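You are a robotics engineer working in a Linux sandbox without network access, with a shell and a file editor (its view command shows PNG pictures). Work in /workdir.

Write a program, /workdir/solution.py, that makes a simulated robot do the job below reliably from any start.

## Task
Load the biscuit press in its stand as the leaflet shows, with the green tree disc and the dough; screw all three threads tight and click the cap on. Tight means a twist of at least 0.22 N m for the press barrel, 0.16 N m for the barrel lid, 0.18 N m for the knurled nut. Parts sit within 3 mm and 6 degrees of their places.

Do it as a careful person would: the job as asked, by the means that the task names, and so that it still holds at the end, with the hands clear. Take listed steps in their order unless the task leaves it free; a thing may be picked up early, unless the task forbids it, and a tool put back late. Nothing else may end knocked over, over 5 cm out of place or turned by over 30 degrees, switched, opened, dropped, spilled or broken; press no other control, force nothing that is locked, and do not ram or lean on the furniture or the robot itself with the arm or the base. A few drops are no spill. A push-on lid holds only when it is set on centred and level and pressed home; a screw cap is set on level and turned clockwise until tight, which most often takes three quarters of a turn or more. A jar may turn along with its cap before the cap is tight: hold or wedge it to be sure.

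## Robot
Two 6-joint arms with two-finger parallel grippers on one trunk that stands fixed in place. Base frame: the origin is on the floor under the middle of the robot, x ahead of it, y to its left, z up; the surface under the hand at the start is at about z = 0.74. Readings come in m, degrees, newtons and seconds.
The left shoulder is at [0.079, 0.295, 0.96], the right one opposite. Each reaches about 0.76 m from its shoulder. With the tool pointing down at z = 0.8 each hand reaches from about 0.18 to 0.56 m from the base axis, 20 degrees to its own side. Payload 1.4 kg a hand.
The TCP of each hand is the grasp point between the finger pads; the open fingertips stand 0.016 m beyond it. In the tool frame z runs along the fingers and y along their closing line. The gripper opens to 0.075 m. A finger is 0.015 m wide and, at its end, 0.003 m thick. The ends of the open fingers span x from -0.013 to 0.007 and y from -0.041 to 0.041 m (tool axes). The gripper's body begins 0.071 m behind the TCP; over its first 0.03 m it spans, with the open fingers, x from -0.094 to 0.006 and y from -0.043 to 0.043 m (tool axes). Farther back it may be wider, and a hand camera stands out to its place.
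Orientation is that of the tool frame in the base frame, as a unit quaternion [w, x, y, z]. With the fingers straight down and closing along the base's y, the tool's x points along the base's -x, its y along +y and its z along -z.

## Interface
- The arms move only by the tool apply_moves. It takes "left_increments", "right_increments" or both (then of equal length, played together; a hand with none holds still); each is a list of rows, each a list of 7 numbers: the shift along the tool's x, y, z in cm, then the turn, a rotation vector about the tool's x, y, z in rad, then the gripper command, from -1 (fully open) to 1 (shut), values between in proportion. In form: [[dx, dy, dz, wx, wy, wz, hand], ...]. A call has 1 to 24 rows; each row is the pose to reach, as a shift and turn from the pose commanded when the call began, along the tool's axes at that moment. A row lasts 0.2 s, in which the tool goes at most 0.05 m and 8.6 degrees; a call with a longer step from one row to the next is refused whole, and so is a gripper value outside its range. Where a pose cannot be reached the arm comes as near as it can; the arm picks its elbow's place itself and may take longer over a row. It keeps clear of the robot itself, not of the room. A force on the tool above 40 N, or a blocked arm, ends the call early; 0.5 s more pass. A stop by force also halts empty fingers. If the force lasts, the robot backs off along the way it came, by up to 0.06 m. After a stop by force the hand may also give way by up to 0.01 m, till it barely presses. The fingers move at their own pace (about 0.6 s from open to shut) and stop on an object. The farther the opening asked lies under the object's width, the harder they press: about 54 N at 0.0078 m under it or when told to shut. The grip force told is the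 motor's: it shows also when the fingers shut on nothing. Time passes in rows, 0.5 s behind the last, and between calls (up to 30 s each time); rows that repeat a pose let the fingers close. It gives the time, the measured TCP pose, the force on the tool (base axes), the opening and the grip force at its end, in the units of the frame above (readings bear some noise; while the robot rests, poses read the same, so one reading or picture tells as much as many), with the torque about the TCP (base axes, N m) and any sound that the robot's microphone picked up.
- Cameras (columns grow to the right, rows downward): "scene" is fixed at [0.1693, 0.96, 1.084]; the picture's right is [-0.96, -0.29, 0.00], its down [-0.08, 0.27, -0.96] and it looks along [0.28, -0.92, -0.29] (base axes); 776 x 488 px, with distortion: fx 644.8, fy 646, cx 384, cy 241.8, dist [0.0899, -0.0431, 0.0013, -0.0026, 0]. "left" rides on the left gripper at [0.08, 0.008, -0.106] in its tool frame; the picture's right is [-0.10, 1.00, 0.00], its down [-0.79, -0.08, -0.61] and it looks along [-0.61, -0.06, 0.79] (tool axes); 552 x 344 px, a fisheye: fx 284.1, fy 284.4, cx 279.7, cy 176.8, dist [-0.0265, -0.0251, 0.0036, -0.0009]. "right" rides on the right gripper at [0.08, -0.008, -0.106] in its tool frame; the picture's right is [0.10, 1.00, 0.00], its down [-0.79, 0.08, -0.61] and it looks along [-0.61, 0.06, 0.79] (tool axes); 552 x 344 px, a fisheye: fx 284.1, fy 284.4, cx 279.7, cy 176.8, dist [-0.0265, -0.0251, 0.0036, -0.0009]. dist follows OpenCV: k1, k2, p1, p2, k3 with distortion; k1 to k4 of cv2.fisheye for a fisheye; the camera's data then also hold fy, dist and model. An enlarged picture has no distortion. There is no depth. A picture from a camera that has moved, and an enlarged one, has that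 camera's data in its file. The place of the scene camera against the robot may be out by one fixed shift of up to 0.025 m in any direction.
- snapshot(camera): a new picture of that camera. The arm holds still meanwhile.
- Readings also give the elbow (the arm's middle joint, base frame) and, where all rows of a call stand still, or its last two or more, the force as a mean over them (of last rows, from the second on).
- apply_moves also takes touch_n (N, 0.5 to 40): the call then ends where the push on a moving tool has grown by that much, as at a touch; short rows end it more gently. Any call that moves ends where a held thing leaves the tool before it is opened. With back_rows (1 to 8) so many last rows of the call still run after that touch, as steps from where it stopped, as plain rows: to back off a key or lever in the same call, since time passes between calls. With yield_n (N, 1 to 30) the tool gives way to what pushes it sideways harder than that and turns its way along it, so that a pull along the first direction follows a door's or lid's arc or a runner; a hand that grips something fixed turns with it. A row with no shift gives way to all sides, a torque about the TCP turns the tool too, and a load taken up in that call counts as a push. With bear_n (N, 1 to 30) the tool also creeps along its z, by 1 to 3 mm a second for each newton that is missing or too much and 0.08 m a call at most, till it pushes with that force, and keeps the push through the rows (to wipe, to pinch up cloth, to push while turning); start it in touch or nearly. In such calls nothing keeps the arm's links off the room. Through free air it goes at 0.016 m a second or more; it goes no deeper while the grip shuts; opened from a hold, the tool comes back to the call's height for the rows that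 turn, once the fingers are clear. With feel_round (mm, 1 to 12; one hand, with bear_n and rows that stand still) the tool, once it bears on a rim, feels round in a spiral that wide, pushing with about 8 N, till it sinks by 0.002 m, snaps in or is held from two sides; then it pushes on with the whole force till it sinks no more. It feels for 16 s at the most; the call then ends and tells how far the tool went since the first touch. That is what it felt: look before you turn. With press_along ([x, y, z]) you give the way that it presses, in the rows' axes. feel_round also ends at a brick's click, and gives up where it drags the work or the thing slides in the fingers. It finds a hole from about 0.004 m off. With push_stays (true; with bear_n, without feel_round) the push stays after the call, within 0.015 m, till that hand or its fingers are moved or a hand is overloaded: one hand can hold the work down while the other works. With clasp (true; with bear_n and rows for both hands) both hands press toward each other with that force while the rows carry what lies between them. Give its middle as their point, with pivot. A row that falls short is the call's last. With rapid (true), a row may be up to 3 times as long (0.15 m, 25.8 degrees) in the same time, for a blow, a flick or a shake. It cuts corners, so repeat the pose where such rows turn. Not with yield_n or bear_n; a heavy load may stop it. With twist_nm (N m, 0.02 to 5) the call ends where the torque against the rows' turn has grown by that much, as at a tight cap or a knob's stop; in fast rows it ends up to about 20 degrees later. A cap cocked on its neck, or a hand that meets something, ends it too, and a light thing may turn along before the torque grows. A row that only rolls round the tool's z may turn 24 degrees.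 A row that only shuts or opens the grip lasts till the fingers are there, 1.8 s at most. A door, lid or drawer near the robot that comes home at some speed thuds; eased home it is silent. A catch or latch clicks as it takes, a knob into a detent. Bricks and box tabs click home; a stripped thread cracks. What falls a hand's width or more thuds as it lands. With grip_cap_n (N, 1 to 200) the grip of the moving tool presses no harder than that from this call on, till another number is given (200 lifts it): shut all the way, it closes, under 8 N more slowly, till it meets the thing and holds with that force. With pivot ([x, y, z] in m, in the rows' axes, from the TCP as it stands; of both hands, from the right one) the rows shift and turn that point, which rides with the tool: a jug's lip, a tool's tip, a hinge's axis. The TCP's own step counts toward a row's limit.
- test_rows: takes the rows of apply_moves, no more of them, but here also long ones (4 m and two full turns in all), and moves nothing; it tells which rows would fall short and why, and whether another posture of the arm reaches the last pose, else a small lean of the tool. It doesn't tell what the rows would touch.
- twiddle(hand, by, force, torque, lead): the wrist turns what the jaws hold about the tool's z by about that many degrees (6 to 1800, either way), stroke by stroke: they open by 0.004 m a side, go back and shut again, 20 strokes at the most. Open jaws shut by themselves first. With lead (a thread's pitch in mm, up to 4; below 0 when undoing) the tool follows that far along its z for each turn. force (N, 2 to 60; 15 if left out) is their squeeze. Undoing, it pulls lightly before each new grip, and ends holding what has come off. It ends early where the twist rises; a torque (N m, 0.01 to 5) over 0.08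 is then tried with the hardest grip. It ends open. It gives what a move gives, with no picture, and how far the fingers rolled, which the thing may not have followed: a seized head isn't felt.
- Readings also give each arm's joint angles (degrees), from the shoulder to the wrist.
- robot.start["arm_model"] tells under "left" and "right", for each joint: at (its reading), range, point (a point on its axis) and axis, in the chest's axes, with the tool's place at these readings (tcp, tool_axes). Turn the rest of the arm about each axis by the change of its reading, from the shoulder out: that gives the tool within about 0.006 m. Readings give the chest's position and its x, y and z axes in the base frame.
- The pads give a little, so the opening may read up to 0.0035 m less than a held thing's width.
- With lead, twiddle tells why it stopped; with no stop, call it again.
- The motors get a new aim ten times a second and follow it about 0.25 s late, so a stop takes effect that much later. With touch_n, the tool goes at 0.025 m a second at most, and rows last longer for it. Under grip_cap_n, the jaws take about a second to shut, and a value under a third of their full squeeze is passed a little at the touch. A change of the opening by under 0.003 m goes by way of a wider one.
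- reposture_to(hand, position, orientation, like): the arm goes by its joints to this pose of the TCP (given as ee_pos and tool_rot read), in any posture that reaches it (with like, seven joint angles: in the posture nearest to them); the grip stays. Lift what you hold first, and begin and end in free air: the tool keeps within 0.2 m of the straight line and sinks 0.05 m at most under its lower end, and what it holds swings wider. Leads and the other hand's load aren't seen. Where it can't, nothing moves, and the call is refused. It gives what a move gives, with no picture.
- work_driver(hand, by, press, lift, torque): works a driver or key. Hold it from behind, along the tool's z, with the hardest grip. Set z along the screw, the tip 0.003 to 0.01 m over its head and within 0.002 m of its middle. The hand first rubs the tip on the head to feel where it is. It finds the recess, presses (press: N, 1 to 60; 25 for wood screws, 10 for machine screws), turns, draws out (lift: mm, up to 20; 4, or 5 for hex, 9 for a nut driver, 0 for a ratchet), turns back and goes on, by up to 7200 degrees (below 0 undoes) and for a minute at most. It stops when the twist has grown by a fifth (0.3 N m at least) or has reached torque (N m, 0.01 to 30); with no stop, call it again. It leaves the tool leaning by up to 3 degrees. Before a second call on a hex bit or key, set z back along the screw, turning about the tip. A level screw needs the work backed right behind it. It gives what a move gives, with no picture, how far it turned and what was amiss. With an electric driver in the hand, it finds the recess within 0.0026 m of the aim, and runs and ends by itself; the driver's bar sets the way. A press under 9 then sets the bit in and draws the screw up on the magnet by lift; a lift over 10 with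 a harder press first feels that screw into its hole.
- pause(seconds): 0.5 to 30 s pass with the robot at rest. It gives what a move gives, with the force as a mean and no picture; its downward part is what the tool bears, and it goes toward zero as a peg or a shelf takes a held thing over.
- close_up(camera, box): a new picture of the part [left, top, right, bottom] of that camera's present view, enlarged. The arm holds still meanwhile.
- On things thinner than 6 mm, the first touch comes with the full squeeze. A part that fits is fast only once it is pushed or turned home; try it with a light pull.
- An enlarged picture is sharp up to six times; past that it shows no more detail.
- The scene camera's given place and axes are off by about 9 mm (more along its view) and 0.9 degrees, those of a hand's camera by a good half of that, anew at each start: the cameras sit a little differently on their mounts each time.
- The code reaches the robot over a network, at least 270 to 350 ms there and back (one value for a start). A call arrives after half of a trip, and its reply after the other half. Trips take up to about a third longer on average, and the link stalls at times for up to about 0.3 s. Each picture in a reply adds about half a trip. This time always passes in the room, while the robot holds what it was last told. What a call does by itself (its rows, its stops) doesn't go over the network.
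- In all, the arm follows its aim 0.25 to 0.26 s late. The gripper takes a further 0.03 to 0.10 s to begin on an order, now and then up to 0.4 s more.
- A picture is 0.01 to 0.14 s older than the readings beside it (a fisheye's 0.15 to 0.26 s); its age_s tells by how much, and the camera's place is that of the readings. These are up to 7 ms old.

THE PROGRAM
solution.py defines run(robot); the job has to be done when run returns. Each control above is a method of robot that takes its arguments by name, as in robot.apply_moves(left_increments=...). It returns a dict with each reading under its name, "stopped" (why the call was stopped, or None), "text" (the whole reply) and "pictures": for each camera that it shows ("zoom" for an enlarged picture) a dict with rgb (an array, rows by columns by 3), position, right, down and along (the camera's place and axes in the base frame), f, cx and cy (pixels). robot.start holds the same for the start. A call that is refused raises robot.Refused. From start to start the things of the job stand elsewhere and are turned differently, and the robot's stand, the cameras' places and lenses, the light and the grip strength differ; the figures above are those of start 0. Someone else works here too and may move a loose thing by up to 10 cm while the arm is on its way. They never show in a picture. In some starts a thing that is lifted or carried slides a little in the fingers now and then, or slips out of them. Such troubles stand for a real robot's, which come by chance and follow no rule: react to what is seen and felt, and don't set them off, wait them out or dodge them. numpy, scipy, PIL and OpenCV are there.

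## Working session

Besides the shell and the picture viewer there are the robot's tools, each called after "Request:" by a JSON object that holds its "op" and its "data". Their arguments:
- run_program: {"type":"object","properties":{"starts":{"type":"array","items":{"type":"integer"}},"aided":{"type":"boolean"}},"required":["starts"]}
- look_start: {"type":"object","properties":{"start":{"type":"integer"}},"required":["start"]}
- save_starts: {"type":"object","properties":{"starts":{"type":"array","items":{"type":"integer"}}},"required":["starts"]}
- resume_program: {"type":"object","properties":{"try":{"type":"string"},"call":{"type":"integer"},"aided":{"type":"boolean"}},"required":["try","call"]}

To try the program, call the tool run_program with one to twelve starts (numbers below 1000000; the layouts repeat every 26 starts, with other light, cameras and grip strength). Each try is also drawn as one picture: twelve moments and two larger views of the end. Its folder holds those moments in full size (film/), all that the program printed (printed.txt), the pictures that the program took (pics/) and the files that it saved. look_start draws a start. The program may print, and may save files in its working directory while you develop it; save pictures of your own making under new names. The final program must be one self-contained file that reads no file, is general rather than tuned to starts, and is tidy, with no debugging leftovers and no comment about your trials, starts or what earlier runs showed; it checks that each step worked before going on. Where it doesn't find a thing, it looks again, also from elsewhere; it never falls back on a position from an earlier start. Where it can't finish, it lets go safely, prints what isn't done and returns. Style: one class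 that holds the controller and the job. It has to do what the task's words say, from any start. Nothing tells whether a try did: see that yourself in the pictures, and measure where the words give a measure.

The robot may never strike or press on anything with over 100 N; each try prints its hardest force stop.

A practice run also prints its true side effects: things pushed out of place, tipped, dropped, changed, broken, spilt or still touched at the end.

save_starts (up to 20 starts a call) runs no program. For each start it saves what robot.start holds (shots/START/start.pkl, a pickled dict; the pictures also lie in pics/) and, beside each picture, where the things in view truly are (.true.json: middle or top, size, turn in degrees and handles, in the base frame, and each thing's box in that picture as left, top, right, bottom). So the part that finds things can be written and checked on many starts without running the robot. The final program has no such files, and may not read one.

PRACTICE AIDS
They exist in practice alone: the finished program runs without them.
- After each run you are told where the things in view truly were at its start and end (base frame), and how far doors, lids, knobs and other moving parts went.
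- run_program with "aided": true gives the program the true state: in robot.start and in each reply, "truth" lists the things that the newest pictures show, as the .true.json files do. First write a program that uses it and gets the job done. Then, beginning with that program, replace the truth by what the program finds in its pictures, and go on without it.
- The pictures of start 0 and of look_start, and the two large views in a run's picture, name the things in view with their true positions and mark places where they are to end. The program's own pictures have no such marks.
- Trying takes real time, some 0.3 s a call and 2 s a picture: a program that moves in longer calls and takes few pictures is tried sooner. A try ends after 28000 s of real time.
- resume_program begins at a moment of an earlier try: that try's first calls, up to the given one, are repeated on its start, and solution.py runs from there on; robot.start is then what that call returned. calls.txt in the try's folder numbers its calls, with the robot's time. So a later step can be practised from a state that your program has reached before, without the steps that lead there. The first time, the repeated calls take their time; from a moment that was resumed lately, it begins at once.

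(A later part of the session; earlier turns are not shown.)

```bash
cd /workdir && cat src/c_edges.py src/d_colours.py
```

```text
# ----------------------------------------------------------------------- fitting meshes to edges

def project(points, shot):
    return points[..., :2] / points[..., 2:] * shot.focal + shot.centre


def fisheye(points, lens):
    off_axis = norm(points[..., :2], axis=-1, keepdims=True) + 1e-9
    angle = np.arctan2(off_axis, points[..., 2:])
    bent = angle * np.polyval([*lens["dist"][::-1], 1], np.minimum(angle, 1.3) ** 2)
    return points[..., :2] / off_axis * bent * [lens["f"], lens["fy"]] + [lens["cx"], lens["cy"]]


def shadow_cones(mesh, pose):
    """For each face turned to the camera, the planes round the space that it hides."""
    corners = apply(pose, mesh.faces)
    planes = np.cross(corners[:, [1, 2, 0]], corners[:, [2, 0, 1]])
    volume = (planes[:, 0] * corners[:, 0]).sum(1)
    facing = volume < -1e-14
    return (planes[facing] / volume[facing, None, None]).transpose(1, 0, 2).astype(np.float32)


def hidden(points, cones):
    a, b, c = cones @ points.T.astype(np.float32)
    return ((a >= 0) & (b >= 0) & (c >= 0) & (a + b + c > 1 + 0.7 * MM / points[:, Z])).any(0)


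def outline(mesh, pose, shot, blockers=None, count=260):
    """Points along the edges of a mesh that show in a shot, with their pixels and outward normals."""
    to_eye = inv(pose)[:3, 3] - mesh.edges[:, 0]
    one, other = (to_eye * mesh.one).sum(1) > 0, (to_eye * mesh.other).sum(1) > 0
    shown = np.flatnonzero((one != other) | (one & mesh.sharp))
    ends = apply(pose, mesh.edges[shown])
    ends[..., Z] = np.maximum(ends[..., Z], 0.02)
    along = np.diff(project(ends, shot), axis=1)[:, 0]
    length = norm(along, axis=1) + 1e-9
    total = np.cumsum(length)
    marks = np.arange(0.5, total[-1], max(2, total[-1] / count))
    k = np.searchsorted(total, marks)
    share = ((total[k] - marks) / length[k])[:, None]
    points = ends[k, 0] * share + ends[k, 1] * (1 - share)
    pixels = project(points, shot)
    normals = along[k, ::-1] * [1, -1] / length[k, None]
    outward = project(points + 1e-4 * (mesh.one + mesh.other)[shown[k]] @ pose[:3, :3].T, shot) - pixels
    normals[(outward * normals).sum(1) < 0] *= -1
    aside = np.c_[normals, np.zeros(len(k))] * points[:, 2:] / shot.focal
    seen = ((pixels > 4) & (pixels < np.array(shot.image.shape[1::-1]) - 5)).all(1)
    seen[seen] = ~hidden((points + 0.4 * aside)[seen], shadow_cones(mesh, pose))
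    for offset in (-3, 3) if blockers is not None else ():
        seen[seen] = ~hidden((points + offset * aside)[seen], blockers)
    return Record(points=apply(inv(pose), points[seen]), pixels=pixels[seen], normals=normals[seen])


def edge_peaks(image, line, reach):
    """Offsets and strengths of the four best edges across each point of an outline."""
    pitch = 0.5 if reach < 8 else 1
    offsets = np.arange(-reach - 1, reach + 1.01, pitch)
    profile = 0
    for slide in (-1.5, 0, 1.5):
        start = line.pixels + slide * line.normals[:, ::-1] * [1, -1]
        pixels = (start[:, None] + offsets[:, None] * line.normals[:, None]).astype(np.float32)
        profile += cv2.remap(image, pixels, None, cv2.INTER_CUBIC, borderMode=cv2.BORDER_REPLICATE) / 3
    slope = norm(profile[:, 2:] - profile[:, :-2], axis=2) / (2 * pitch)
    before, middle, after = slope[:, :-2], slope[:, 1:-1], slope[:, 2:]
    strength = np.where((middle >= before) & (middle > after), middle, 0)
    place = offsets[2:-2] + pitch / 2 * (before - after) / np.minimum(before - 2 * middle + after, -1e-6)
    best = np.argsort(-strength, 1)[:, :4]
    return np.take_along_axis(place, best, 1), np.take_along_axis(strength, best, 1)


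def edge_maps(shot, cell):
    """Coarse maps of how well an edge runs in each of eight directions."""
    if cell not in shot.maps:
        smooth = cv2.GaussianBlur(shot.image, (0, 0), 1)
        dx, dy = cv2.Sobel(smooth, -1, 1, 0) / 8, cv2.Sobel(smooth, -1, 0, 1) / 8
        xx, yy, xy = (dx * dx).sum(2), (dy * dy).sum(2), (dx * dy).sum(2)
        power = xx + yy + 1e-6
        shot.maps[cell] = []
        for angle in np.arange(8, dtype=np.float32) * np.pi / 4:
            match = np.clip(((xx - yy) * np.cos(angle) + 2 * xy * np.sin(angle)) / power, 0, 1)
            score = cv2.dilate(match * match * match * power / (power + 36), np.ones((2 * cell + 1,) * 2))
            shot.maps[cell].append(cv2.GaussianBlur(score, (0, 0), 0.7 * cell)[::cell, ::cell].copy())
    return shot.maps[cell]


def best_swing(line, shot, reach):
    """The turn about the camera, up to so many pixels, that lays an outline best on the edges, and
    how well it lies then."""
    cell = 4
    cells = int(reach / cell) + 1
    size = 2 * cells + 1
    votes = np.zeros((size, size), np.float32)
    direction = np.round(heading(line.normals) / (np.pi / 8)).astype(int) % 8
    for k, score in enumerate(edge_maps(shot, cell)):
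        score = np.pad(score, cells + 1)
        for x, y in np.round(line.pixels[direction == k] / cell).astype(int) + 1:
            votes += score[y:y + size, x:x + size]
    slide = (np.array(np.unravel_index(votes.argmax(), votes.shape))[::-1] - cells) * cell
    a, b = (np.append(line.pixels.mean(0) + offset - shot.centre, shot.focal) for offset in (0, slide))
    return as_pose([0, 0, 0, *np.cross(a, b) / norm(a) / norm(b)]), votes.max() / (len(direction) + 10)


def fit_edges(mesh, expected, spread, shot, blockers=None):
    """Fits a mesh near its expected pose in the camera's frame; spread is that pose's covariance.
    Where that leaves much room, the best of several starts is taken."""
    best = Record(pose=expected, score=0, surprise=0, line=outline(mesh, expected, shot, blockers))
    if len(best.line.points) < 25:
        return best
    slopes = pixel_slopes(best.line, expected, shot)
    doubt = 3.5 * np.sqrt((slopes @ spread * slopes).sum(1).max())
    scale = MM * shot.focal / norm(expected[:3, 3])
    reaches = np.maximum([16, 8, 4, 3], 1.4 * scale)
    draws = np.random.default_rng(0).multivariate_normal(np.zeros(6), 2 * spread, 8)
    for tried, draw in enumerate(np.r_[np.zeros((2, 6)), np.c_[draws, -draws].reshape(-1, 6)][:int(doubt / 4) + 2]):
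        pose = expected @ as_pose(draw)
        line = outline(mesh, pose, shot, blockers)
        if tried and len(line.points):
            pose = best_swing(line, shot, np.clip(doubt, 3.5 * scale, 250))[0] @ pose
        fit = refine(mesh, pose, expected, inv(spread), shot, blockers, reaches[int(doubt < 8):])
        if fit and fit.score - fit.surprise / 300 > best.score - best.surprise / 300:
            best = fit
        if best.score > 0.68:
            break
    return best


def refine(mesh, pose, expected, prior, shot, blockers, reaches):
    """Draws a mesh's outline onto the edges within so many pixels, ever more narrowly."""
    for reach in reaches:
        line = outline(mesh, pose, shot, blockers)
        if len(line.points) < 25:
            return None
        places, strength = edge_peaks(shot.image, line, reach)
        quality = strength ** 2 / (strength ** 2 + 9) * np.sqrt(strength / (strength.max(1, keepdims=True) + 1e-6))
        for width in reach * np.array([0.7, 0.5, 0.35, 0.25, 0.2, 0.2]):
            moved = ((project(apply(pose, line.points), shot) - line.pixels) * line.normals).sum(1)
            misses = places - moved[:, None]
            weights = quality / (1 + (misses / width) ** 2) ** 2
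            chosen = np.arange(len(moved)), weights.argmax(1)
            slopes = pixel_slopes(line, pose, shot)
            weighted = slopes.T * weights[chosen] * 0.2 / width ** 2
            pull = weighted @ misses[chosen] - prior @ as_step(inv(expected) @ pose)
            pose = pose @ as_pose(np.linalg.solve(weighted @ slopes + prior, pull))
    step = as_step(inv(expected) @ pose)
    return Record(pose=pose, score=weights[chosen].mean(), line=line, weights=weights[chosen], step=step,
                  information=weighted @ slopes, surprise=step @ prior @ step)


def pixel_slopes(line, pose, shot):
    """How far each outline point moves along its normal, in pixels, for a small step of the pose."""
    points = apply(pose, line.points)
    slope = np.c_[line.normals, -(line.normals * points[:, :2]).sum(1) / points[:, Z]] * shot.focal / points[:, 2:]
    slope = slope @ pose[:3, :3]
    return np.c_[slope, np.cross(line.points, slope)]



# ----------------------------------------------------------------------- spotting things by colour

def paint(hue, saturation, value, height=0, radius=0, tilts=(0,)):
    """What a thing looks like: ranges of colour (degrees, per cent) in a patch round a point of its
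    axis (mm), and the tilts (degrees) at which it may rest."""
    return Record(hue=hue, saturation=saturation, value=value, spot=np.array([0, 0, height]) * MM, radius=radius * MM,
                  tilts=np.array(tilts) * DEG)


BLUISH = paint((180, 240), (7, 50), (25, 95))
TABLE_RGB = np.array([102, 115, 128], np.float32)
TABLE_PAINT = paint((195, 225), (13, 28), (42, 58))
PAINTS = {
    "stand": paint((15, 50), (7, 24), (52, 85), 20, 75),
    "heart": paint((-20, 15), (25, 55), (45, 130), 4, 22),
    "star": paint((34, 60), (50, 100), (55, 130), 4, 22),
    "disc": paint((105, 160), (25, 75), (25, 90), 4, 22),
    "lid": paint((-12, 10), (48, 100), (25, 110), 14, 28, tilts=(0, 132.5, 90)),
    "coaster": paint((0, 70), (0, 16), (64, 130), 5, 44),
    "dough": paint((32, 50), (28, 56), (40, 130), 33, 25, tilts=(0, 90)),
    "nut": paint((32, 56), (48, 100), (20, 110), 7, 17),
    "cap": paint((0, 360), (0, 22), (8, 33), 17, 19, tilts=(0, 180, 90, 64)),
    "bar": paint((0, 360), (0, 22), (8, 33), 6, 28),
    "plunger": paint((0, 70), (0, 16), (58, 130), 6, 19, tilts=(0, 96.6)),
    "barrel": paint((-35, 14), (11, 70), (22, 62), 75, 24, tilts=(0, 90)),
    "ring": paint((0, 360), (0, 12), (40, 130), 14, 31, tilts=(0, 180)),
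}
CELL = 4 * MM
CELLS = np.stack(np.meshgrid(np.arange(0.05, 0.95, CELL), np.arange(-0.75, 0.75, CELL), TABLE), -1)[:, :, 0]


def as_hsv(rgb):
    return cv2.cvtColor(rgb / np.float32(255), cv2.COLOR_RGB2HSV) * np.float32([1, 100, 100])


def painted(hsv, colour):
    hue, saturation, value = np.moveaxis(hsv, -1, 0)
    return ((((hue - colour.hue[0]) % 360 <= colour.hue[1] - colour.hue[0]) | (saturation < 4))
            & (saturation == np.clip(saturation, *colour.saturation)) & (value == np.clip(value, *colour.value)))


def balanced(rgb, free):
    """A picture with light and colour cast taken out, so that the table looks the same all over."""
    rgb = rgb.astype(np.float32)
    even = cv2.morphologyEx(rgb.sum(2), cv2.MORPH_GRADIENT, np.ones((7, 7))) < 0.1 * rgb.sum(2)
    table = np.dstack([rgb, np.ones_like(free)]) * (painted(as_hsv(rgb), BLUISH) & even & free)[..., None]
    local = cv2.GaussianBlur(table, (0, 0), 25) + 0.03 * table.mean((0, 1)) + 1e-6 * np.float32([*TABLE_RGB, 1])
    return rgb * TABLE_RGB * local[..., 3:] / local[..., :3]


def hulls(view, patches):
    """A mask of a wide view that covers the hull of each set of points, with a margin."""
    mask = np.zeros(view.lens["rgb"].shape[:2], np.uint8)
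    for pixels in fisheye(apply(inv(view.camera), patches), view.lens):
        cv2.fillConvexPoly(mask, cv2.convexHull(pixels.round().astype(np.int32)), 1)
    return cv2.dilate(mask, np.ones((7, 7))) > 0


def explain(view, name, pose):
    """Takes a known thing out of a wide view. Those on which others may rest count as ground."""
    mask = hulls(view, [apply(pose, MESHES[name].edges[:, 0])])
    if name in ("stand", "coaster"):
        view.ground |= mask & painted(view.hsv, PAINTS[name])
    else:
        view.free &= ~mask


def from_above(view, masks, height=0):
    """Masks of a wide view, laid out on the cells of a plane this high above the table."""
    pixels = fisheye(apply(inv(view.camera) @ rise(height), CELLS), view.lens).astype(np.float32)
    return [cv2.remap((mask & view.free).astype(np.float32), pixels, None, cv2.INTER_LINEAR) for mask in masks]


def share(cells, zone):
    return cv2.filter2D(cells, -1, zone / zone.sum())


def colour_spots(view, name):
    """Points, best first, where a wide view has a patch of a thing's colour and size on the table."""
    colour = PAINTS[name]
    mine, ground, free = from_above(view, [painted(view.hsv, colour) & ~view.ground, view.ground, True], colour.spot[Z])
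    reach = int((colour.radius + 0.045) / CELL)
    away = np.hypot(*np.mgrid[-reach:reach + 1, -reach:reach + 1]) * CELL - colour.radius
    around = (away > 0.012) & (away < 0.045)
    score = share(mine, away < 0) - 1.5 * share(mine, around) / (share(free, around) + 0.01)
    score *= np.clip(3 * share(ground, around) / (share(free, around) + 0.1) - 0.3, 0, 1)
    score = cv2.GaussianBlur(score, (0, 0), 1)
    peaks = (score > (0.06 if name == "barrel" else 0.2)) & (score == cv2.dilate(score, np.ones((reach, reach))))
    return (CELLS + colour.spot)[peaks][np.argsort(-score[peaks])]


def resting_poses(name, tilt, floors):
    """The ways in which a thing may rest at this tilt on floors of these heights."""
    period = {"stand": 180, "bar": 180, "ring": 60}.get(name, 360 if np.sin(tilt) > 0.01 else 1)
    yaw, floor = grid(np.arange(0, period, 10) * DEG, list(floors))
    lowest = apply(turn(Y, tilt), MESHES[name].edges)[..., Z].min()
    return rise(TABLE + floor - lowest) @ turn(Z, yaw) @ turn(Y, tilt)


def onto_ray(name, pose, eye, spot):
    """Slides a thing over its floor until its coloured patch is on the ray from an eye to a spot."""
    mark = apply(pose, PAINTS[name].spot)
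    return shift(*eye + (spot - eye) * (mark - eye)[Z] / (spot - eye)[Z] - mark) @ pose


def is_green(shot, pixels):
    """Whether much of what lies within an outline is green."""
    mask = cv2.fillConvexPoly(np.zeros(shot.image.shape[:2], np.uint8), cv2.convexHull(pixels.astype(np.int32)), 1)
    red, green, blue = shot.image[mask > 0].T
    return np.mean((green > 1.15 * red) & (green > blue)) > 0.25


def leaflet_pose(bare):
    """Where the leaflet's easel stands: a notch of its width in the far side of the bare table."""
    bare, best = bare.astype(np.float32), (-np.inf, None)
    down, across = np.mgrid[-70:71, -70:71] * CELL
    for yaw in np.arange(-150, -29, 4) * DEG:
        x, y = np.abs(across * np.cos(yaw) + down * np.sin(yaw)), down * np.cos(yaw) - across * np.sin(yaw)
        score = (share(bare, (x < 0.21) & (y < 0) & (y > -0.03)) - 2 * share(bare, (x < 0.21) & (y > 0) & (y < 0.08))
                 + share(bare, (x > 0.21) & (x < 0.25) & (y > 0) & (y < 0.08)))
        if score.max() > best[0]:
            best = score.max(), shift(*CELLS.reshape(-1, 3)[score.argmax()]) @ turn(Z, yaw) @ shift(0, 0.193, 0)
    return best[1]
```

```bash
cd /workdir && cat src/e_state.py src/f_seeing.py
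```

```text
# ---------------------------------------------------------------------------------------- the job

FRICTION = np.array([0.4, 0.15, 0.37, 0.38, 0.25, 0.33]) * DEG
FRICTION_BY_LOAD = np.array([0, 0.05, 0, 0, 0, 0]) * DEG
STIFFNESS = np.array([80, 80, 80, 10, 10, 10])
SAG = np.array([0, 0.04, 0.03, 0.3, 0.23, 0]) * DEG
JOINT_DOUBTS = np.array([0.8, 1, 0.8, 3.5, 2.5, 3.5]) * DEG
PLAY, BACKLASH = 0.06 * DEG, 0.135 * DEG


def doubts(across, along, tilt, spin=0.01):
    """Standard deviations of a pose, given in mm and degrees."""
    return np.array([across * MM, across * MM, along * MM, tilt * DEG, tilt * DEG, spin * DEG])


def part(width, grip, pitches, gates, seat, lead=0, period=10, yaw=0):
    """How a part is held and where it goes, in mm and degrees. The fingertips are so far above the part's
    foot, the other heights are those of that foot above the table. At each gate the part is lined up
    with a guide just above one height, then lowered to another. It looks the same after each period."""
    return Record(width=width * MM, grip=grip * MM, pitches=np.array(pitches) * DEG, seat=seat * MM, lead=lead * MM,
                  gates=[Record(guide=guide, mouth=mouth * MM, end=end * MM) for guide, mouth, end in gates],
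                  period=period * DEG, yaw=yaw * DEG, opening=min((width + 22) * MM, FULL_OPENING))


PARTS = {
    "ring": part(56, 6.5, (35, 43, 25, 49, 15, 5), [("stand", 24, 18.5)], 14, period=60),
    "disc": part(45, 2.2, (35, 45, 25, 52, 15, 5), [("ring", 32, 29)], 18),
    "barrel": part(45, 42, (50, 58, 42, 66, 34), [("ring", 32, 30.7)], 23.2, lead=3),
    "dough": part(34, 52, (45, 55, 35, 65, 25, 75, 15), [("barrel", 114, 70)], 23),
    "plunger": part(10, 67, (55, 65, 45, 75, 35), [("barrel", 113, 89)], 88),
    "lid": part(17.6, 18.5, (52, 56, 48), [("plunger", 223, 124), ("barrel", 113, 110.8)], 103.3, lead=3),
    "bar": part(37.8, 2.5, (48, 51, 44), [("plunger", 223, 149), ("lid", 139, 121)], 118.3, period=180, yaw=91),
    "nut": part(32, 3.5, (48, 51, 44), [("plunger", 223, 149), ("lid", 139, 133.3)], 127.3, lead=2),
    "cap": part(38, 10.5, (45, 52, 38, 53.5), [("plunger", 223, 212.5)], 211),
}
STAND_VIEWS = ((0.45, 51, 0, 0), (0.3, 40, 35, -30), (0.28, 65, 0, 30), (0.3, 40, -35, 30), (0.4, 60, 20, 0))
DRAG_HEIGHTS = {"ring": 10 * MM, "disc": 6 * MM, "bar": 8 * MM, "nut": 11 * MM}
SLIDE = np.array([3 * MM, 0.2 * MM, 3 * MM, 0.4 * DEG, 4 * DEG, 0.4 * DEG])


class PressLoader:
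    def __init__(self, robot):
        self.robot, self.reply = robot, robot.pause(seconds=1)
        self.value, self.parent, self.slot = {}, {}, {}
        self.spread = np.zeros((0, 0))
        self.things, self.arms = [], {}
        self.bare = np.zeros(CELLS.shape[:2], bool)
        self.random = np.random.default_rng(0)
        self.snapped, self.missed = False, []
        for hand in HANDS:
            self.add_arm(hand)

    def add_arm(self, hand):
        """Starts the filter's picture of an arm: its errors are unknown, but they nearly cancel
        where the tool hangs ahead of the shoulder."""
        lens, tool = self.robot.snapshot(camera=hand)["pictures"][hand], self.read_tool(hand)
        ahead = solve_joints(hand, shift(0.35, -0.28 * SIDE[hand], 0.96) @ turn(Y, np.pi))
        mount = inv(tool) @ self.read_camera(lens)
        self.arms[hand] = Record(lens=lens, mount=mount, command=tool, joints=ahead, jaw=-1.0)
        for i, axis in enumerate(JOINT_AXES):
            doubt = doubts(0.7, 0.7, 0.2, 0.2) if i else doubts(30, 6, 0.5)
            doubt[3 + axis] = JOINT_DOUBTS[i]
            self.assume((hand, i), rise(0 if i else 3 * MM), doubt)
        self.assume((hand, "camera"), mount, doubts(4.5, 5.5, 0.4, 0.4), hand)
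        self.assume((hand, "sag"), SAG.copy(), SAG / 6 + 0.025 * DEG)
        self.assume((hand, "play"), np.zeros(6), np.full(6, PLAY))
        slopes = self.relative(None, hand)[1][:3]
        self.learn(slopes, slopes @ self.spread @ slopes.T, np.zeros(3), np.eye(3) / (2.5 * MM) ** 2)
        self.note_joints(hand)

    # ------------------------------------------------------------------------------- readings

    def read_tool(self, hand):
        pose = shift(*self.reply[hand + "_ee_pos"])
        pose[:3, :3] = Rotation.from_quat(np.roll(self.reply[hand + "_tool_rot"], -1)).as_matrix()
        return pose

    @staticmethod
    def read_camera(picture):
        pose = shift(*picture["position"])
        pose[:3, :3] = Rotation.from_matrix(np.c_[picture["right"], picture["down"], picture["along"]]).as_matrix()
        return pose

    def opening(self, hand):
        return self.reply[hand + "_grip_width"]

    def note_joints(self, hand):
        """Takes in a reading of the tool. The arm trails its first motor by that joint's backlash,
        and what is known of the joints' play fades as they move."""
        arm, joints = self.arms[hand], solve_joints(hand, self.read_tool(hand))
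        joints[0] += np.clip(arm.joints[0] - joints[0], -BACKLASH, BACKLASH)
        kept, slot = np.exp(-np.abs(joints - arm.joints).max() / (8 * DEG)), self.slot[hand, "play"]
        self.value[hand, "play"] *= kept
        self.spread[slot] *= kept
        self.spread[:, slot] *= kept
        self.loosen((hand, "play"), np.full(6, PLAY * np.sqrt(1 - kept ** 2)))
        arm.joints = joints

    def take_in(self, reply):
        self.reply = reply
        self.snapped |= "snap" in reply["text"]
        for hand in HANDS:
            self.note_joints(hand)

    # ----------------------------------------------------------------------------- the filter

    def assume(self, name, value, doubt, parent=None):
        """Starts a pose, or a vector of six, anew."""
        if name not in self.slot:
            self.slot[name] = slice(len(self.spread), len(self.spread) + 6)
            self.spread = np.pad(self.spread, (0, 6))
        if name in SOLIDS and name not in self.things:
            self.things.append(name)
        self.value[name], self.parent[name] = value, parent
        self.spread[self.slot[name]] = self.spread[:, self.slot[name]] = 0
        self.loosen(name, doubt)

    def forget(self, name):
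        self.value[name], self.parent[name] = self.pose(name), None
        self.things.remove(name)

    def loosen(self, name, doubt):
        """Adds doubt in the axes of what carries a thing: about the pads, else about its own foot."""
        value, axes = self.value[name], np.eye(6)
        if value.ndim == 2:
            gripped = name in PARTS and self.parent[name] in HANDS
            axes = adjoint(inv(value) @ (PAD if gripped else shift(*value[:3, 3])))
        self.spread[self.slot[name], self.slot[name]] += axes * doubt ** 2 @ axes.T

    def true_frames(self, hand, joints):
        loads = joint_loads(hand, joints, ARM_WEIGHTS)
        give = self.value[hand, "sag"] * loads + self.value[hand, "play"]
        give[..., 4] += BACKLASH * np.tanh(loads[..., 4] / 0.05)
        return frames(hand, joints + give, [self.value[hand, i] for i in range(6)])

    def joints_for(self, hand, tool):
        """The joint readings at which the tool truly has this pose."""
        joints = solve_joints(hand, tool)
        for _ in range(3):
            joints = solve_joints(hand, frames(hand, joints)[6] @ inv(self.true_frames(hand, joints)[6]) @ tool)
        return joints

    def locate(self, name):
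        """A pose in the base frame, and how it moves with the filter's state."""
        slopes = np.zeros((6, len(self.spread)))
        if name is None:
            return np.eye(4), slopes
        if name in HANDS:
            joints = self.arms[name].joints
            chain, screws = self.true_frames(name, joints), slopes[:, self.slot[name, "play"]]
            for i, (axis, sign) in enumerate(zip(JOINT_AXES, joint_signs(name))):
                slopes[:, self.slot[name, i]] = motion = adjoint(chain[i])
                screws[:, i] = sign * motion[:, 3 + axis]
            slopes[:, self.slot[name, "sag"]] = screws * joint_loads(name, joints, ARM_WEIGHTS)
            return chain[6], slopes
        pose, slopes = self.locate(self.parent[name])
        pose = pose @ self.value[name]
        slopes[:, self.slot[name]] = adjoint(pose)
        return pose, slopes

    def pose(self, name):
        return self.locate(name)[0]

    def middle(self, name):
        return apply(self.pose(name), [0, 0, HEIGHT[name] / 2])

    def relative(self, origin, name):
        """A pose in another's frame, and how it steps in its own axes with the filter's state."""
        (base, base_slopes), (pose, slopes) = self.locate(origin), self.locate(name)
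        return inv(base) @ pose, adjoint(inv(pose)) @ (slopes - base_slopes)

    def attach(self, name, parent, doubt):
        """From now on the thing moves with a hand, with the stand or (None) not at all."""
        self.value[name], slopes = self.relative(parent, name)
        self.parent[name] = parent
        self.spread[self.slot[name]] = slopes @ self.spread
        self.spread[:, self.slot[name]] = self.spread @ slopes.T
        self.loosen(name, doubt)

    def learn(self, slopes, spread, step, information):
        """Updates the state from a pose that had this spread and was then refined by this step."""
        gain = np.linalg.solve(spread, slopes @ self.spread).T
        self.spread -= gain @ (spread - inv(inv(spread) + information)) @ gain.T
        for name, slot in self.slot.items():
            if self.value[name].ndim == 1:
                self.value[name] = self.value[name] + gain[slot] @ step
            else:
                change = as_pose(gain[slot] @ step)
                self.value[name], axes = self.value[name] @ change, adjoint(inv(change))
                self.spread[slot] = axes @ self.spread[slot]
                self.spread[:, slot] = self.spread[:, slot] @ axes.T
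        self.spread = (self.spread + self.spread.T) / 2

    # --------------------------------------------------------------------------------- seeing

    def picture(self, hand, box=None):
        """A picture from a hand's camera, or a close-up of a box in it, once the arm is at rest."""
        for _ in range(2):
            if box is None:
                picture = self.robot.snapshot(camera=hand)["pictures"][hand]
            else:
                picture = self.robot.close_up(camera=hand, box=[int(edge) for edge in box])["pictures"]["zoom"]
            sway = as_step(inv(self.read_tool(hand) @ self.arms[hand].mount) @ self.read_camera(picture))
            if norm(sway[:3]) < 3 * MM and norm(sway[3:]) < 0.55 * DEG:
                break
            self.take_in(self.robot.pause(seconds=0.5))
        return picture

    def close_up(self, hand, box):
        picture = self.picture(hand, box)
        return Record(hand=hand, focal=picture["f"], centre=np.array([picture["cx"], picture["cy"]]) - 0.5,
                      image=cv2.GaussianBlur(picture["rgb"].astype(np.float32), (0, 0), 0.7), maps={},
                      fingers={side: fingers_mesh(self.opening(side)) for side in HANDS})

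    def snap(self, hand, point, radius):
        """A close-up of a ball round a point."""
        lens = self.arms[hand].lens
        local = apply(inv(self.pose((hand, "camera"))), point)
        half = np.clip(lens["f"] * radius / norm(local), 46, 165)
        middle = np.clip(fisheye(local, lens), half, np.array(lens["rgb"].shape[1::-1]) - 1 - half)
        return self.close_up(hand, [*middle - half, *middle + half])

    def blockers(self, shot, name, pose):
        """The shadows of all that may hide a thing at this pose in the camera's frame."""
        eye = inv(self.pose((shot.hand, "camera")))
        meshes = []
        for hand in HANDS:
            tool = eye @ self.pose(hand)
            meshes += [(PALM, tool)] + [(shot.fingers[hand], tool)] * (hand != name)
        if name not in HANDS:
            target = apply(pose, [0, 0, HEIGHT[name] / 2])
            for other in self.things:
                if other != name and other in MESHES:
                    place = eye @ self.pose(other)
                    middle = apply(place, [0, 0, HEIGHT[other] / 2])
                    if norm(middle - target * norm(middle) / norm(target)) < RADIUS[name] + RADIUS[other]:
                        meshes.append((MESHES[other], place))
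        return np.concatenate([shadow_cones(*mesh) for mesh in meshes], 1)

    def match(self, shot, name):
        """Fits a thing, or a hand's fingers, where the filter expects it in a shot."""
        pose, slopes = self.relative((shot.hand, "camera"), name)
        ray = inv(pose)[:3, 3]
        spread = slopes @ self.spread @ slopes.T + np.diag(doubts(0.15, 0.2, 0.2, 0.2) ** 2)
        spread[:3, :3] += np.outer(ray, ray) * (0.002 if name in ("stand", *HANDS) else 0.008) ** 2
        mesh = shot.fingers[name] if name in HANDS else MESHES[name]
        fit = fit_edges(mesh, pose, spread, shot, self.blockers(shot, name, pose))
        fit.slopes, fit.spread = slopes, spread
        return fit

    def observe(self, shot, name, least=0.33):
        """Learns from a thing in a shot, and tells whether it was seen where it was expected."""
        fit = self.match(shot, name)
        if fit.score < least or fit.surprise > 40 or (name == "disc" and not is_green(shot, fit.line.pixels)):
            return False
        if name == "stand" and norm(fit.step[:3]) > 0.012:
            # After a long step the filter's slopes are stale, so the shot is fitted once more.
            self.learn(fit.slopes, fit.spread, fit.step, 0)
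            return self.observe(shot, name, least)
        self.learn(fit.slopes, fit.spread, fit.step, fit.information)
        return True

    def look(self, hand, names, point=None, radius=None):
        """Takes a close-up, by default of the last thing named, and gives the names of those seen."""
        if point is None:
            point, radius = self.middle(names[-1]), RADIUS[names[-1]] + 0.025
        shot = self.snap(hand, point, radius)
        return [name for name in names if self.observe(shot, name)]

    def viewpoints(self, hand, point, distances, elevations, ignore=(), rolls=(0,)):
        """Postures from which a hand's camera has a point in plain view between the open fingers."""
        swing, distance, elevation, roll, nod = grid(np.arange(-70, 71, 14) * DEG, distances,
                                                     np.array(elevations) * DEG, np.array(rolls) * DEG,
                                                     np.array([6, 18]) * DEG)
        azimuth = heading(point - shoulder(hand)) + swing
        mount = self.value[hand, "camera"]
        squint = np.arctan2(-mount[X, Z], mount[Z, Z]) - nod
        eye = shift(*point) @ turn(Z, azimuth) @ turn(Y, np.pi / 2 + elevation) @ rise(-distance)
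        joints = self.joints_for(hand, eye @ turn(Z, roll) @ turn(Y, squint) @ shift(*-mount[:3, 3]))
        k = np.flatnonzero((joint_room(joints) > 4 * DEG) & (joints[:, 2] > 42 * DEG))
        k = k[self.gaps(hand, joints[k]).min(-1) > 0.03]
        sight = point + (eye[k, None, :3, 3] - point) * np.linspace(0.25, 0.9, 12)[:, None]
        free = clearance(sight, 0, self.obstacles(hand, ignore))[:, 1:].min(-1)
        return Record(joints=joints[k], azimuth=azimuth[k], swing=swing[k], elevation=elevation[k],
                      distance=distance[k], roll=roll[k], nod=nod[k], blocked=np.clip(1 - free / 0.025, 0, 3))

    def view(self, hand, point, distance, elevation, swing=0, roll=0, ignore=()):
        """Brings a camera as near as it can to looking at a point in the given way (in degrees)."""
        views = self.viewpoints(hand, point, distance + np.array([0, 0.05, 0.12, 0.2]), range(15, 76, 12), ignore,
                                sorted({0, roll}))
        cost = (np.abs(views.swing - swing * DEG) + np.abs(views.elevation - elevation * DEG) + views.blocked
                + np.abs(views.roll - roll * DEG) + 4 * views.distance - views.nod / 2)
        return any(self.travel(hand, views.joints[k]) for k in np.argsort(cost)[:3])
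```

```bash
cd /workdir && cat src/g_finding.py src/h_moving.py
```

```text
    # -------------------------------------------------------------------------------- finding

    def missing(self):
        return [name for name in ("stand", *PARTS) if name not in self.things]

    def mounted(self):
        return ["stand"] + [name for name in PARTS if self.parent.get(name) == "stand"]

    def overview(self, hand):
        """A wide view from a hand's camera, with the hand itself masked out."""
        rgb = self.picture(hand)["rgb"]
        view = Record(camera=self.pose((hand, "camera")), lens=self.arms[hand].lens)
        gripper = apply(self.pose(hand), np.r_[fingers_mesh(self.opening(hand)).faces, PALM.faces])
        view.clear = (rgb.max(2) > 8) & ~hulls(view, gripper)
        view.hsv = as_hsv(balanced(rgb, view.clear))
        view.free, view.ground = view.clear.copy(), painted(view.hsv, TABLE_PAINT)
        return view

    def in_sight(self, hand, view, point, name):
        """Whether a wide view would show a thing plainly if it stood at this point."""
        local = apply(inv(view.camera), point)
        patch = cv2.getRectSubPix(np.pad(view.clear, 1).astype(np.uint8), (25, 25), tuple(fisheye(local, view.lens)))
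        room = clearance(np.linspace(point, view.camera[:3, 3], 30)[3:], 0, self.obstacles(hand, [name]))
        return norm(local) < 0.8 and patch.all() and room[1:].min() > 5 * MM

    def recognise(self, hand, name, spot):
        """Takes a close-up of a spot and tries a thing there in all the ways that it may rest."""
        shot, camera = self.snap(hand, spot, RADIUS[name] + 0.045), self.pose((hand, "camera"))
        eye, best = camera[:3, 3], Record(score=-1)
        bases = [base for base in ("coaster", "disc rest", "stand") if base in self.things]
        gaps = clearance(spot[None] * [1, 1, 0] + [0, 0, TABLE], 0.03, [(self.pose(b), SOLIDS[b][0]) for b in bases])
        floors = {0, HEIGHT["disc rest"] * (MESHES[name] is DISC), *(HEIGHT[b] for b in np.compress(gaps[1:] < 0, bases))}
        doubt = doubts(50 if name == "stand" else 12, 2.5 if len(floors) > 1 else 0.3, 0.1, 5)
        for tilt in PAINTS[name].tilts:
            poses = [onto_ray(name, pose, eye, spot) for pose in resting_poses(name, tilt, floors)]
            blockers = self.blockers(shot, name, inv(camera) @ poses[0])
            lines = [outline(MESHES[name], inv(camera) @ pose, shot, blockers, 130) for pose in poses]
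            reach = 0.035 * shot.focal / norm(spot - eye)
            for k in np.argsort([best_swing(line, shot, reach)[1] if len(line.points) else 0 for line in lines])[-3:]:
                self.assume(name, poses[k], doubt)
                fit = self.match(shot, name)
                score = fit.score - 0.08 * (tilt > 0)
                if score > best.score:
                    best = Record(score=score, pose=poses[k], spot=apply(camera @ fit.pose, PAINTS[name].spot))
        self.assume(name, onto_ray(name, best.pose, eye, best.spot), doubt)
        if best.score > 0.33 and self.observe(shot, name, 0.38):
            return True
        self.forget(name)
        return False

    def confirm(self, hand, name):
        """Whether a thing is still seen where it was; if not, it has to be found anew."""
        if not self.look(hand, [name]):
            self.forget(name)
        return name in self.things

    def scan(self, hand, names=tuple(PAINTS)):
        """Looks over the table: finds things that are not yet known, and notices those that have gone."""
        view = self.overview(hand)
        for name in [name for name in names if name in self.things]:
            spot, spots = apply(self.pose(name), PAINTS[name].spot), colour_spots(view, name)
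            ray = (spot - view.camera[:3, 3]) / norm(spot - view.camera[:3, 3])
            if (name in self.mounted() or (norm(np.cross(spots - spot, ray), axis=1) < 0.018).any()
                    or not self.in_sight(hand, view, spot, name) or self.confirm(hand, name)):
                explain(view, name, self.pose(name))
        for name in [name for name in names if name not in self.things]:
            spots = [spot for spot in colour_spots(view, name)[:5] if self.in_sight(hand, view, spot, name)]
            if any(self.recognise(hand, name, spot) for spot in spots[:2]):
                explain(view, name, self.pose(name))
        if "heart" in self.things and "star" in self.things:
            heart, star = self.middle("heart")[:2], self.middle("star")[:2]
            self.assume("disc rest", shift(*(heart + star) / 2, TABLE) @ turn(Z, heading(heart - star)), np.zeros(6))
        return from_above(view, [painted(view.hsv, TABLE_PAINT)])[0] > 0.5

    def study_fingers(self, hand):
        """Finds how a camera sits on its hand from the fingers' outlines."""
        seen = 0
        for opening, least in ((30, 0.6), (55, 0.6), (20, 0.55), (45, 0.5), (10, 0.45), (35, 0.4)):
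            if seen < 2:
                self.set_jaws(hand, opening * MM)
                seen += self.observe(self.snap(hand, apply(self.pose(hand), [0, 0, -0.02]), 0.055), hand, least)
        self.set_jaws(hand, FULL_OPENING)

    def study_stand(self, hand, least):
        """Looks at the stand from several sides; true if it fits ever better, and worse when given a quarter turn."""
        seen = 0
        for tried, style in enumerate(cycle(STAND_VIEWS)):
            if self.view(hand, self.middle("stand"), *style, ignore=["stand"]):
                shot = self.snap(hand, self.middle("stand"), 0.125 if seen else 0.17)
                seen += self.observe(shot, "stand", least + 0.04 * seen)
                if seen == 4:
                    pose, spread = self.relative((hand, "camera"), "stand")[0], np.diag(doubts(1, 1, 0.3, 0.3) ** 2)
                    fits = [fit_edges(MESHES["stand"], pose @ turn(Z, yaw), spread, shot) for yaw in (0, np.pi / 2)]
                    return fits[0].score > fits[1].score
            if tried > 2 * seen:
                return False

    def calibrate(self, hand):
        """Finds an arm's errors from the stand, starting over from elsewhere if the views do not agree."""
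        self.view(hand, np.array([0.47, -0.05 * SIDE[hand], TABLE]), 0.45, 51)
        self.study_fingers(hand)
        before = deepcopy((self.value, self.spread, self.slot, self.things))
        for tried in range(8):
            if "stand" not in self.things:
                self.scan(hand, ["stand"])
            if "stand" in self.things and self.study_stand(hand, 0.38 - 0.01 * tried):
                return
            self.value, self.spread, self.slot, self.things = deepcopy(before)
            if tried and "stand" in self.things:
                self.forget("stand")
            self.view(hand, np.array([0.48, 0, TABLE]) + self.random.normal(0, [0.06, 0.1, 0]), 0.45, 55)
        raise RuntimeError("the stand was not found")

    def survey(self):
        for hand in HANDS:
            self.park(OTHER[hand])
            self.calibrate(hand)
            for x, y, distance, elevation in ((0.55, 0.08, 0.48, 51), (0.38, 0.38, 0.42, 63), (0.28, 0.08, 0.42, 63)):
                if self.view(hand, np.array([x, -y * SIDE[hand], TABLE]), distance, elevation):
                    self.bare |= self.scan(hand)
        self.assume("leaflet", leaflet_pose(self.bare), np.zeros(6))

    def search(self):
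        """Looks for missing parts: first where they were last, then ever farther and from other sides."""
        for tried in range(16):
            if not self.missing():
                return
            name = self.missing()[0]
            last = self.value[name][:3, 3] if name in self.value else np.array([0.45, 0, 0])
            point = np.clip(last + self.random.normal(0, 0.025 * tried, 3), [0.25, -0.5, TABLE], [0.7, 0.5, TABLE])
            hand = HANDS[int((point[Y] < 0) != (tried % 3 == 2))]
            self.park(OTHER[hand])
            if self.view(hand, point, 0.35, 63 - 15 * (tried % 2), self.random.normal(0, 30) * (tried > 0)):
                self.scan(hand)
        if self.missing():
            raise RuntimeError("not found: " + ", ".join(self.missing()))

    # --------------------------------------------------------------------------------- moving

    def send(self, hand, aims, **options):
        """Sends the tool through these commanded poses; false if the call was stopped on the way."""
        arm, poses = self.arms[hand], []
        for start, end in zip([arm.command, *aims], aims):
            poses += straight(start, end, 0.045, 8.4 * DEG)
        for first in range(0, len(poses), 24):
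            batch = np.array(poses[first:first + 24])
            moves = inv(arm.command) @ batch
            rows = np.c_[100 * moves[:, :3, 3], as_step(moves)[:, 3:], [arm.jaw] * len(batch)]
            self.take_in(self.robot.apply_moves(**{hand + "_increments": rows.round(6).tolist()}, **options))
            self.loosen((hand, "play"), PLAY * np.array([1.2, 0.3, 0.3, 0.3, 1, 1]))
            arm.command = batch[-1]
            stopped = self.reply["stopped"] or "out of reach" in self.reply["text"]
            for side in HANDS if stopped else ():
                self.arms[side].command = self.read_tool(side)
            for name in self.held(hand):
                if self.opening(hand) < 3 * MM or "left the tool" in self.reply["text"]:
                    self.forget(name)
                    raise RuntimeError(f"the {name} slipped out of the fingers")
            if stopped:
                return False
        return True

    def set_jaws(self, hand, opening, squeeze=200):
        self.arms[hand].jaw = float(np.clip(1 - 2 * opening / FULL_OPENING, -1, 1))
        self.send(hand, [self.arms[hand].command], grip_cap_n=squeeze)

    def drive(self, hand, path, trust=0, push=0, leads=None, **options):
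        """Follows a row of joint readings, each joint led by as much as its friction holds it back.
        In free air a share (trust) of the miss at the end is made up for in the moves that follow."""
        arm = self.arms[hand]
        friction = FRICTION + FRICTION_BY_LOAD * np.abs(joint_loads(hand, path, ARM_WEIGHTS))
        if leads is None:
            lead, leads = (solve_joints(hand, arm.command) - arm.joints) / friction[0], []
            for step in np.diff(np.r_[[arm.joints], path], axis=0):
                lead = np.clip(lead + step / (0.05 * DEG), -1, 1)
                leads.append(lead)
        strain = joint_loads(hand, path, [(6, PAD, 1)]) * np.reshape(push, (-1, 1)) / STIFFNESS
        done = self.send(hand, frames(hand, path + friction * leads + strain)[6], **options)
        if done and np.ptp(path[-8:, 0]) > BACKLASH:
            arm.joints[0] = solve_joints(hand, self.read_tool(hand))[0] - BACKLASH * leads[-1][0]
        miss = as_step(inv(frames(hand, path[-1])[6]) @ frames(hand, arm.joints)[6])
        if done and norm(miss[:3]) < 0.02:
            arm.command = arm.command @ as_pose(miss * np.repeat([trust, min(trust, 0.3)], 3))
        return done

    def glide(self, hand, goal, pace=0.012, **options):
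        """Moves the tool straight to a true pose, or as far as it reaches, by about so much each row; by less
        where the arm is stretched."""
        elbow = min(self.arms[hand].joints[2], self.joints_for(hand, goal)[2])
        pace = min(pace, np.interp(elbow, [STRETCHED, 65 * DEG], [3 * MM, pace]))
        poses = np.array(straight(self.pose(hand), goal, pace, 5 * pace))
        path = np.r_[[self.arms[hand].joints], self.joints_for(hand, poses)]
        return self.drive(hand, eased(path[path[:, 2] >= min(path[0, 2], 24 * DEG)]), **options)

    def off(self, name, goal, upward=0.55):
        """How far a thing is from a pose, with this weight on its height."""
        return norm((goal - self.pose(name))[:3, 3] * [1, 1, upward])

    def settle(self, hand, name, goal, within=1.1 * MM, upward=0.55):
        """Lowers the free tool until it, or the thing that it holds, rests at a true pose. As every
        joint comes from the same side each time, its friction always acts alike and is made up for."""
        tool = goal @ inv(self.pose(name)) @ self.pose(hand)
        high, low = self.joints_for(hand, rise(np.array([6 * MM, 0])) @ tool)
        shares = np.array([0.5, 1, 1, 0.85, 0.65, 0.45, 0.28, 0.14, 0.05, 0])[:, None]
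        path = low + shares * np.copysign(np.maximum(np.abs(high - low), 0.2 * DEG), high - low)
        for trust in (0.9, 0.6, 0.5, 0.5):
            if self.off(name, goal, upward) < within:
                return
            path[0] = (self.arms[hand].joints + path[1]) / 2
            self.drive(hand, path, trust, leads=(2 * shares - 1) * np.sign(high - low))

    def held(self, hand):
        return [name for name in self.things if self.parent[name] == hand]

    def solids(self, ignore=()):
        known = [name for name in self.things if name not in ignore]
        return [(self.pose(name), solid) for name in known for solid in SOLIDS[name]] + ROBOT_BODY

    def obstacles(self, hand, ignore=()):
        other = self.true_frames(OTHER[hand], self.arms[OTHER[hand]].joints)
        return self.solids([*ignore, *self.held(hand)]) + arm_solids(other, self.opening(OTHER[hand]))

    def gaps(self, hand, joints, opening=FULL_OPENING, solids=None):
        """For each posture, the gaps that the arm and its load leave to the table and the obstacles."""
        balls = hand_balls(opening)
        # The robot keeps its gripper, where it reads it to be, some way off its own body.
        spare = clearance(carried(frames(hand, joints)[6], balls), balls[:, 3] + 0.014 * (balls[:, X] < 0.02), ROBOT_BODY)
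        if solids is None:
            # A part that has not been found could stand anywhere.
            solids = self.obstacles(hand) + [(rise(TABLE), post(2000, 0, 135))] * bool(self.missing())
            for name in self.held(hand):
                points = apply(self.value[name], MESHES[name].edges[::14, 0])
                balls = np.r_[balls, np.c_[points, np.zeros(len(points))]]
        return np.c_[arm_gaps(self.true_frames(hand, joints), balls, solids), spare[:, 1:].min(1)]

    def route(self, hand, stops):
        """Rows of joint readings through some postures, each row short enough for the arm."""
        path = [stops[0]]
        for start, end in zip(stops, stops[1:]):
            tools = frames(hand, np.linspace(start, end, 9))[6]
            rates = 8 * as_step(inv(tools[:-1]) @ tools[1:])
            rows = max(norm(rates[:, :3], axis=1).max() / 0.03, norm(rates[:, 3:], axis=1).max() / (5.8 * DEG),
                       abs(end[1] - start[1]) / (2.5 * DEG) * (max(start[1], end[1]) > 58 * DEG))
            path += list(np.linspace(start, end, int(rows) + 2)[1:])

    def travel(self, hand, goal):
        """Goes through free air to a posture; false if there is no way."""
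        start = self.arms[hand].joints
        up, back = np.array([0, -1, 0, 1, 0, 0]) * DEG, np.array([0, -2, 1.3, 0.7, 0, 0]) * DEG
        detours = [[]] + [vias for lift in (6 * up, 6 * back, 14 * up, 14 * back, 26 * up)
                          for vias in ([start + lift], [goal + lift], [start + lift, goal + lift])]
        detours += [[np.r_[start[0], PARKED[1:]], np.r_[goal[0], PARKED[1:]]]]
        detours += [[(start + goal) / 2 + 12 * back + self.random.normal(0, 20 * DEG, 6)] for _ in range(30)]
        opening, best = self.opening(hand), (np.inf, None)
        ends = self.gaps(hand, np.array([start, goal]), opening)
        for tried, vias in enumerate(detours):
            path = self.route(hand, [start, *(np.clip(via, *JOINT_LIMITS) for via in vias), goal])
            fine = np.linspace(path[:-1], path[1:], 2, endpoint=False, axis=1).reshape(-1, 6)
            gained = np.arange(len(fine))[:, None] * 1.5 * MM
            wanted = np.minimum(np.minimum(ends[0] + gained, ends[1] + gained[::-1]) - 3 * MM, 0.03)
            gaps = self.gaps(hand, fine, opening)
            lack = max((wanted - gaps).max(), 0)
            if (gaps > np.minimum(wanted - 3 * MM, 5 * MM)).all() and lack < best[0]:
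                best = lack, path
            if best[0] <= tried * 0.5 * MM:
                break
        return best[1] is not None and self.drive(hand, eased(best[1]), 0.3)

    def go(self, hand, tool):
        joints = self.joints_for(hand, tool)
        if joint_room(joints) < 0 or not self.travel(hand, joints):
            raise RuntimeError(f"the {hand} hand found no free way")

    def park(self, hand):
        if np.abs(self.arms[hand].joints - PARKED).max() > 3 * DEG:
            self.travel(hand, PARKED)
```

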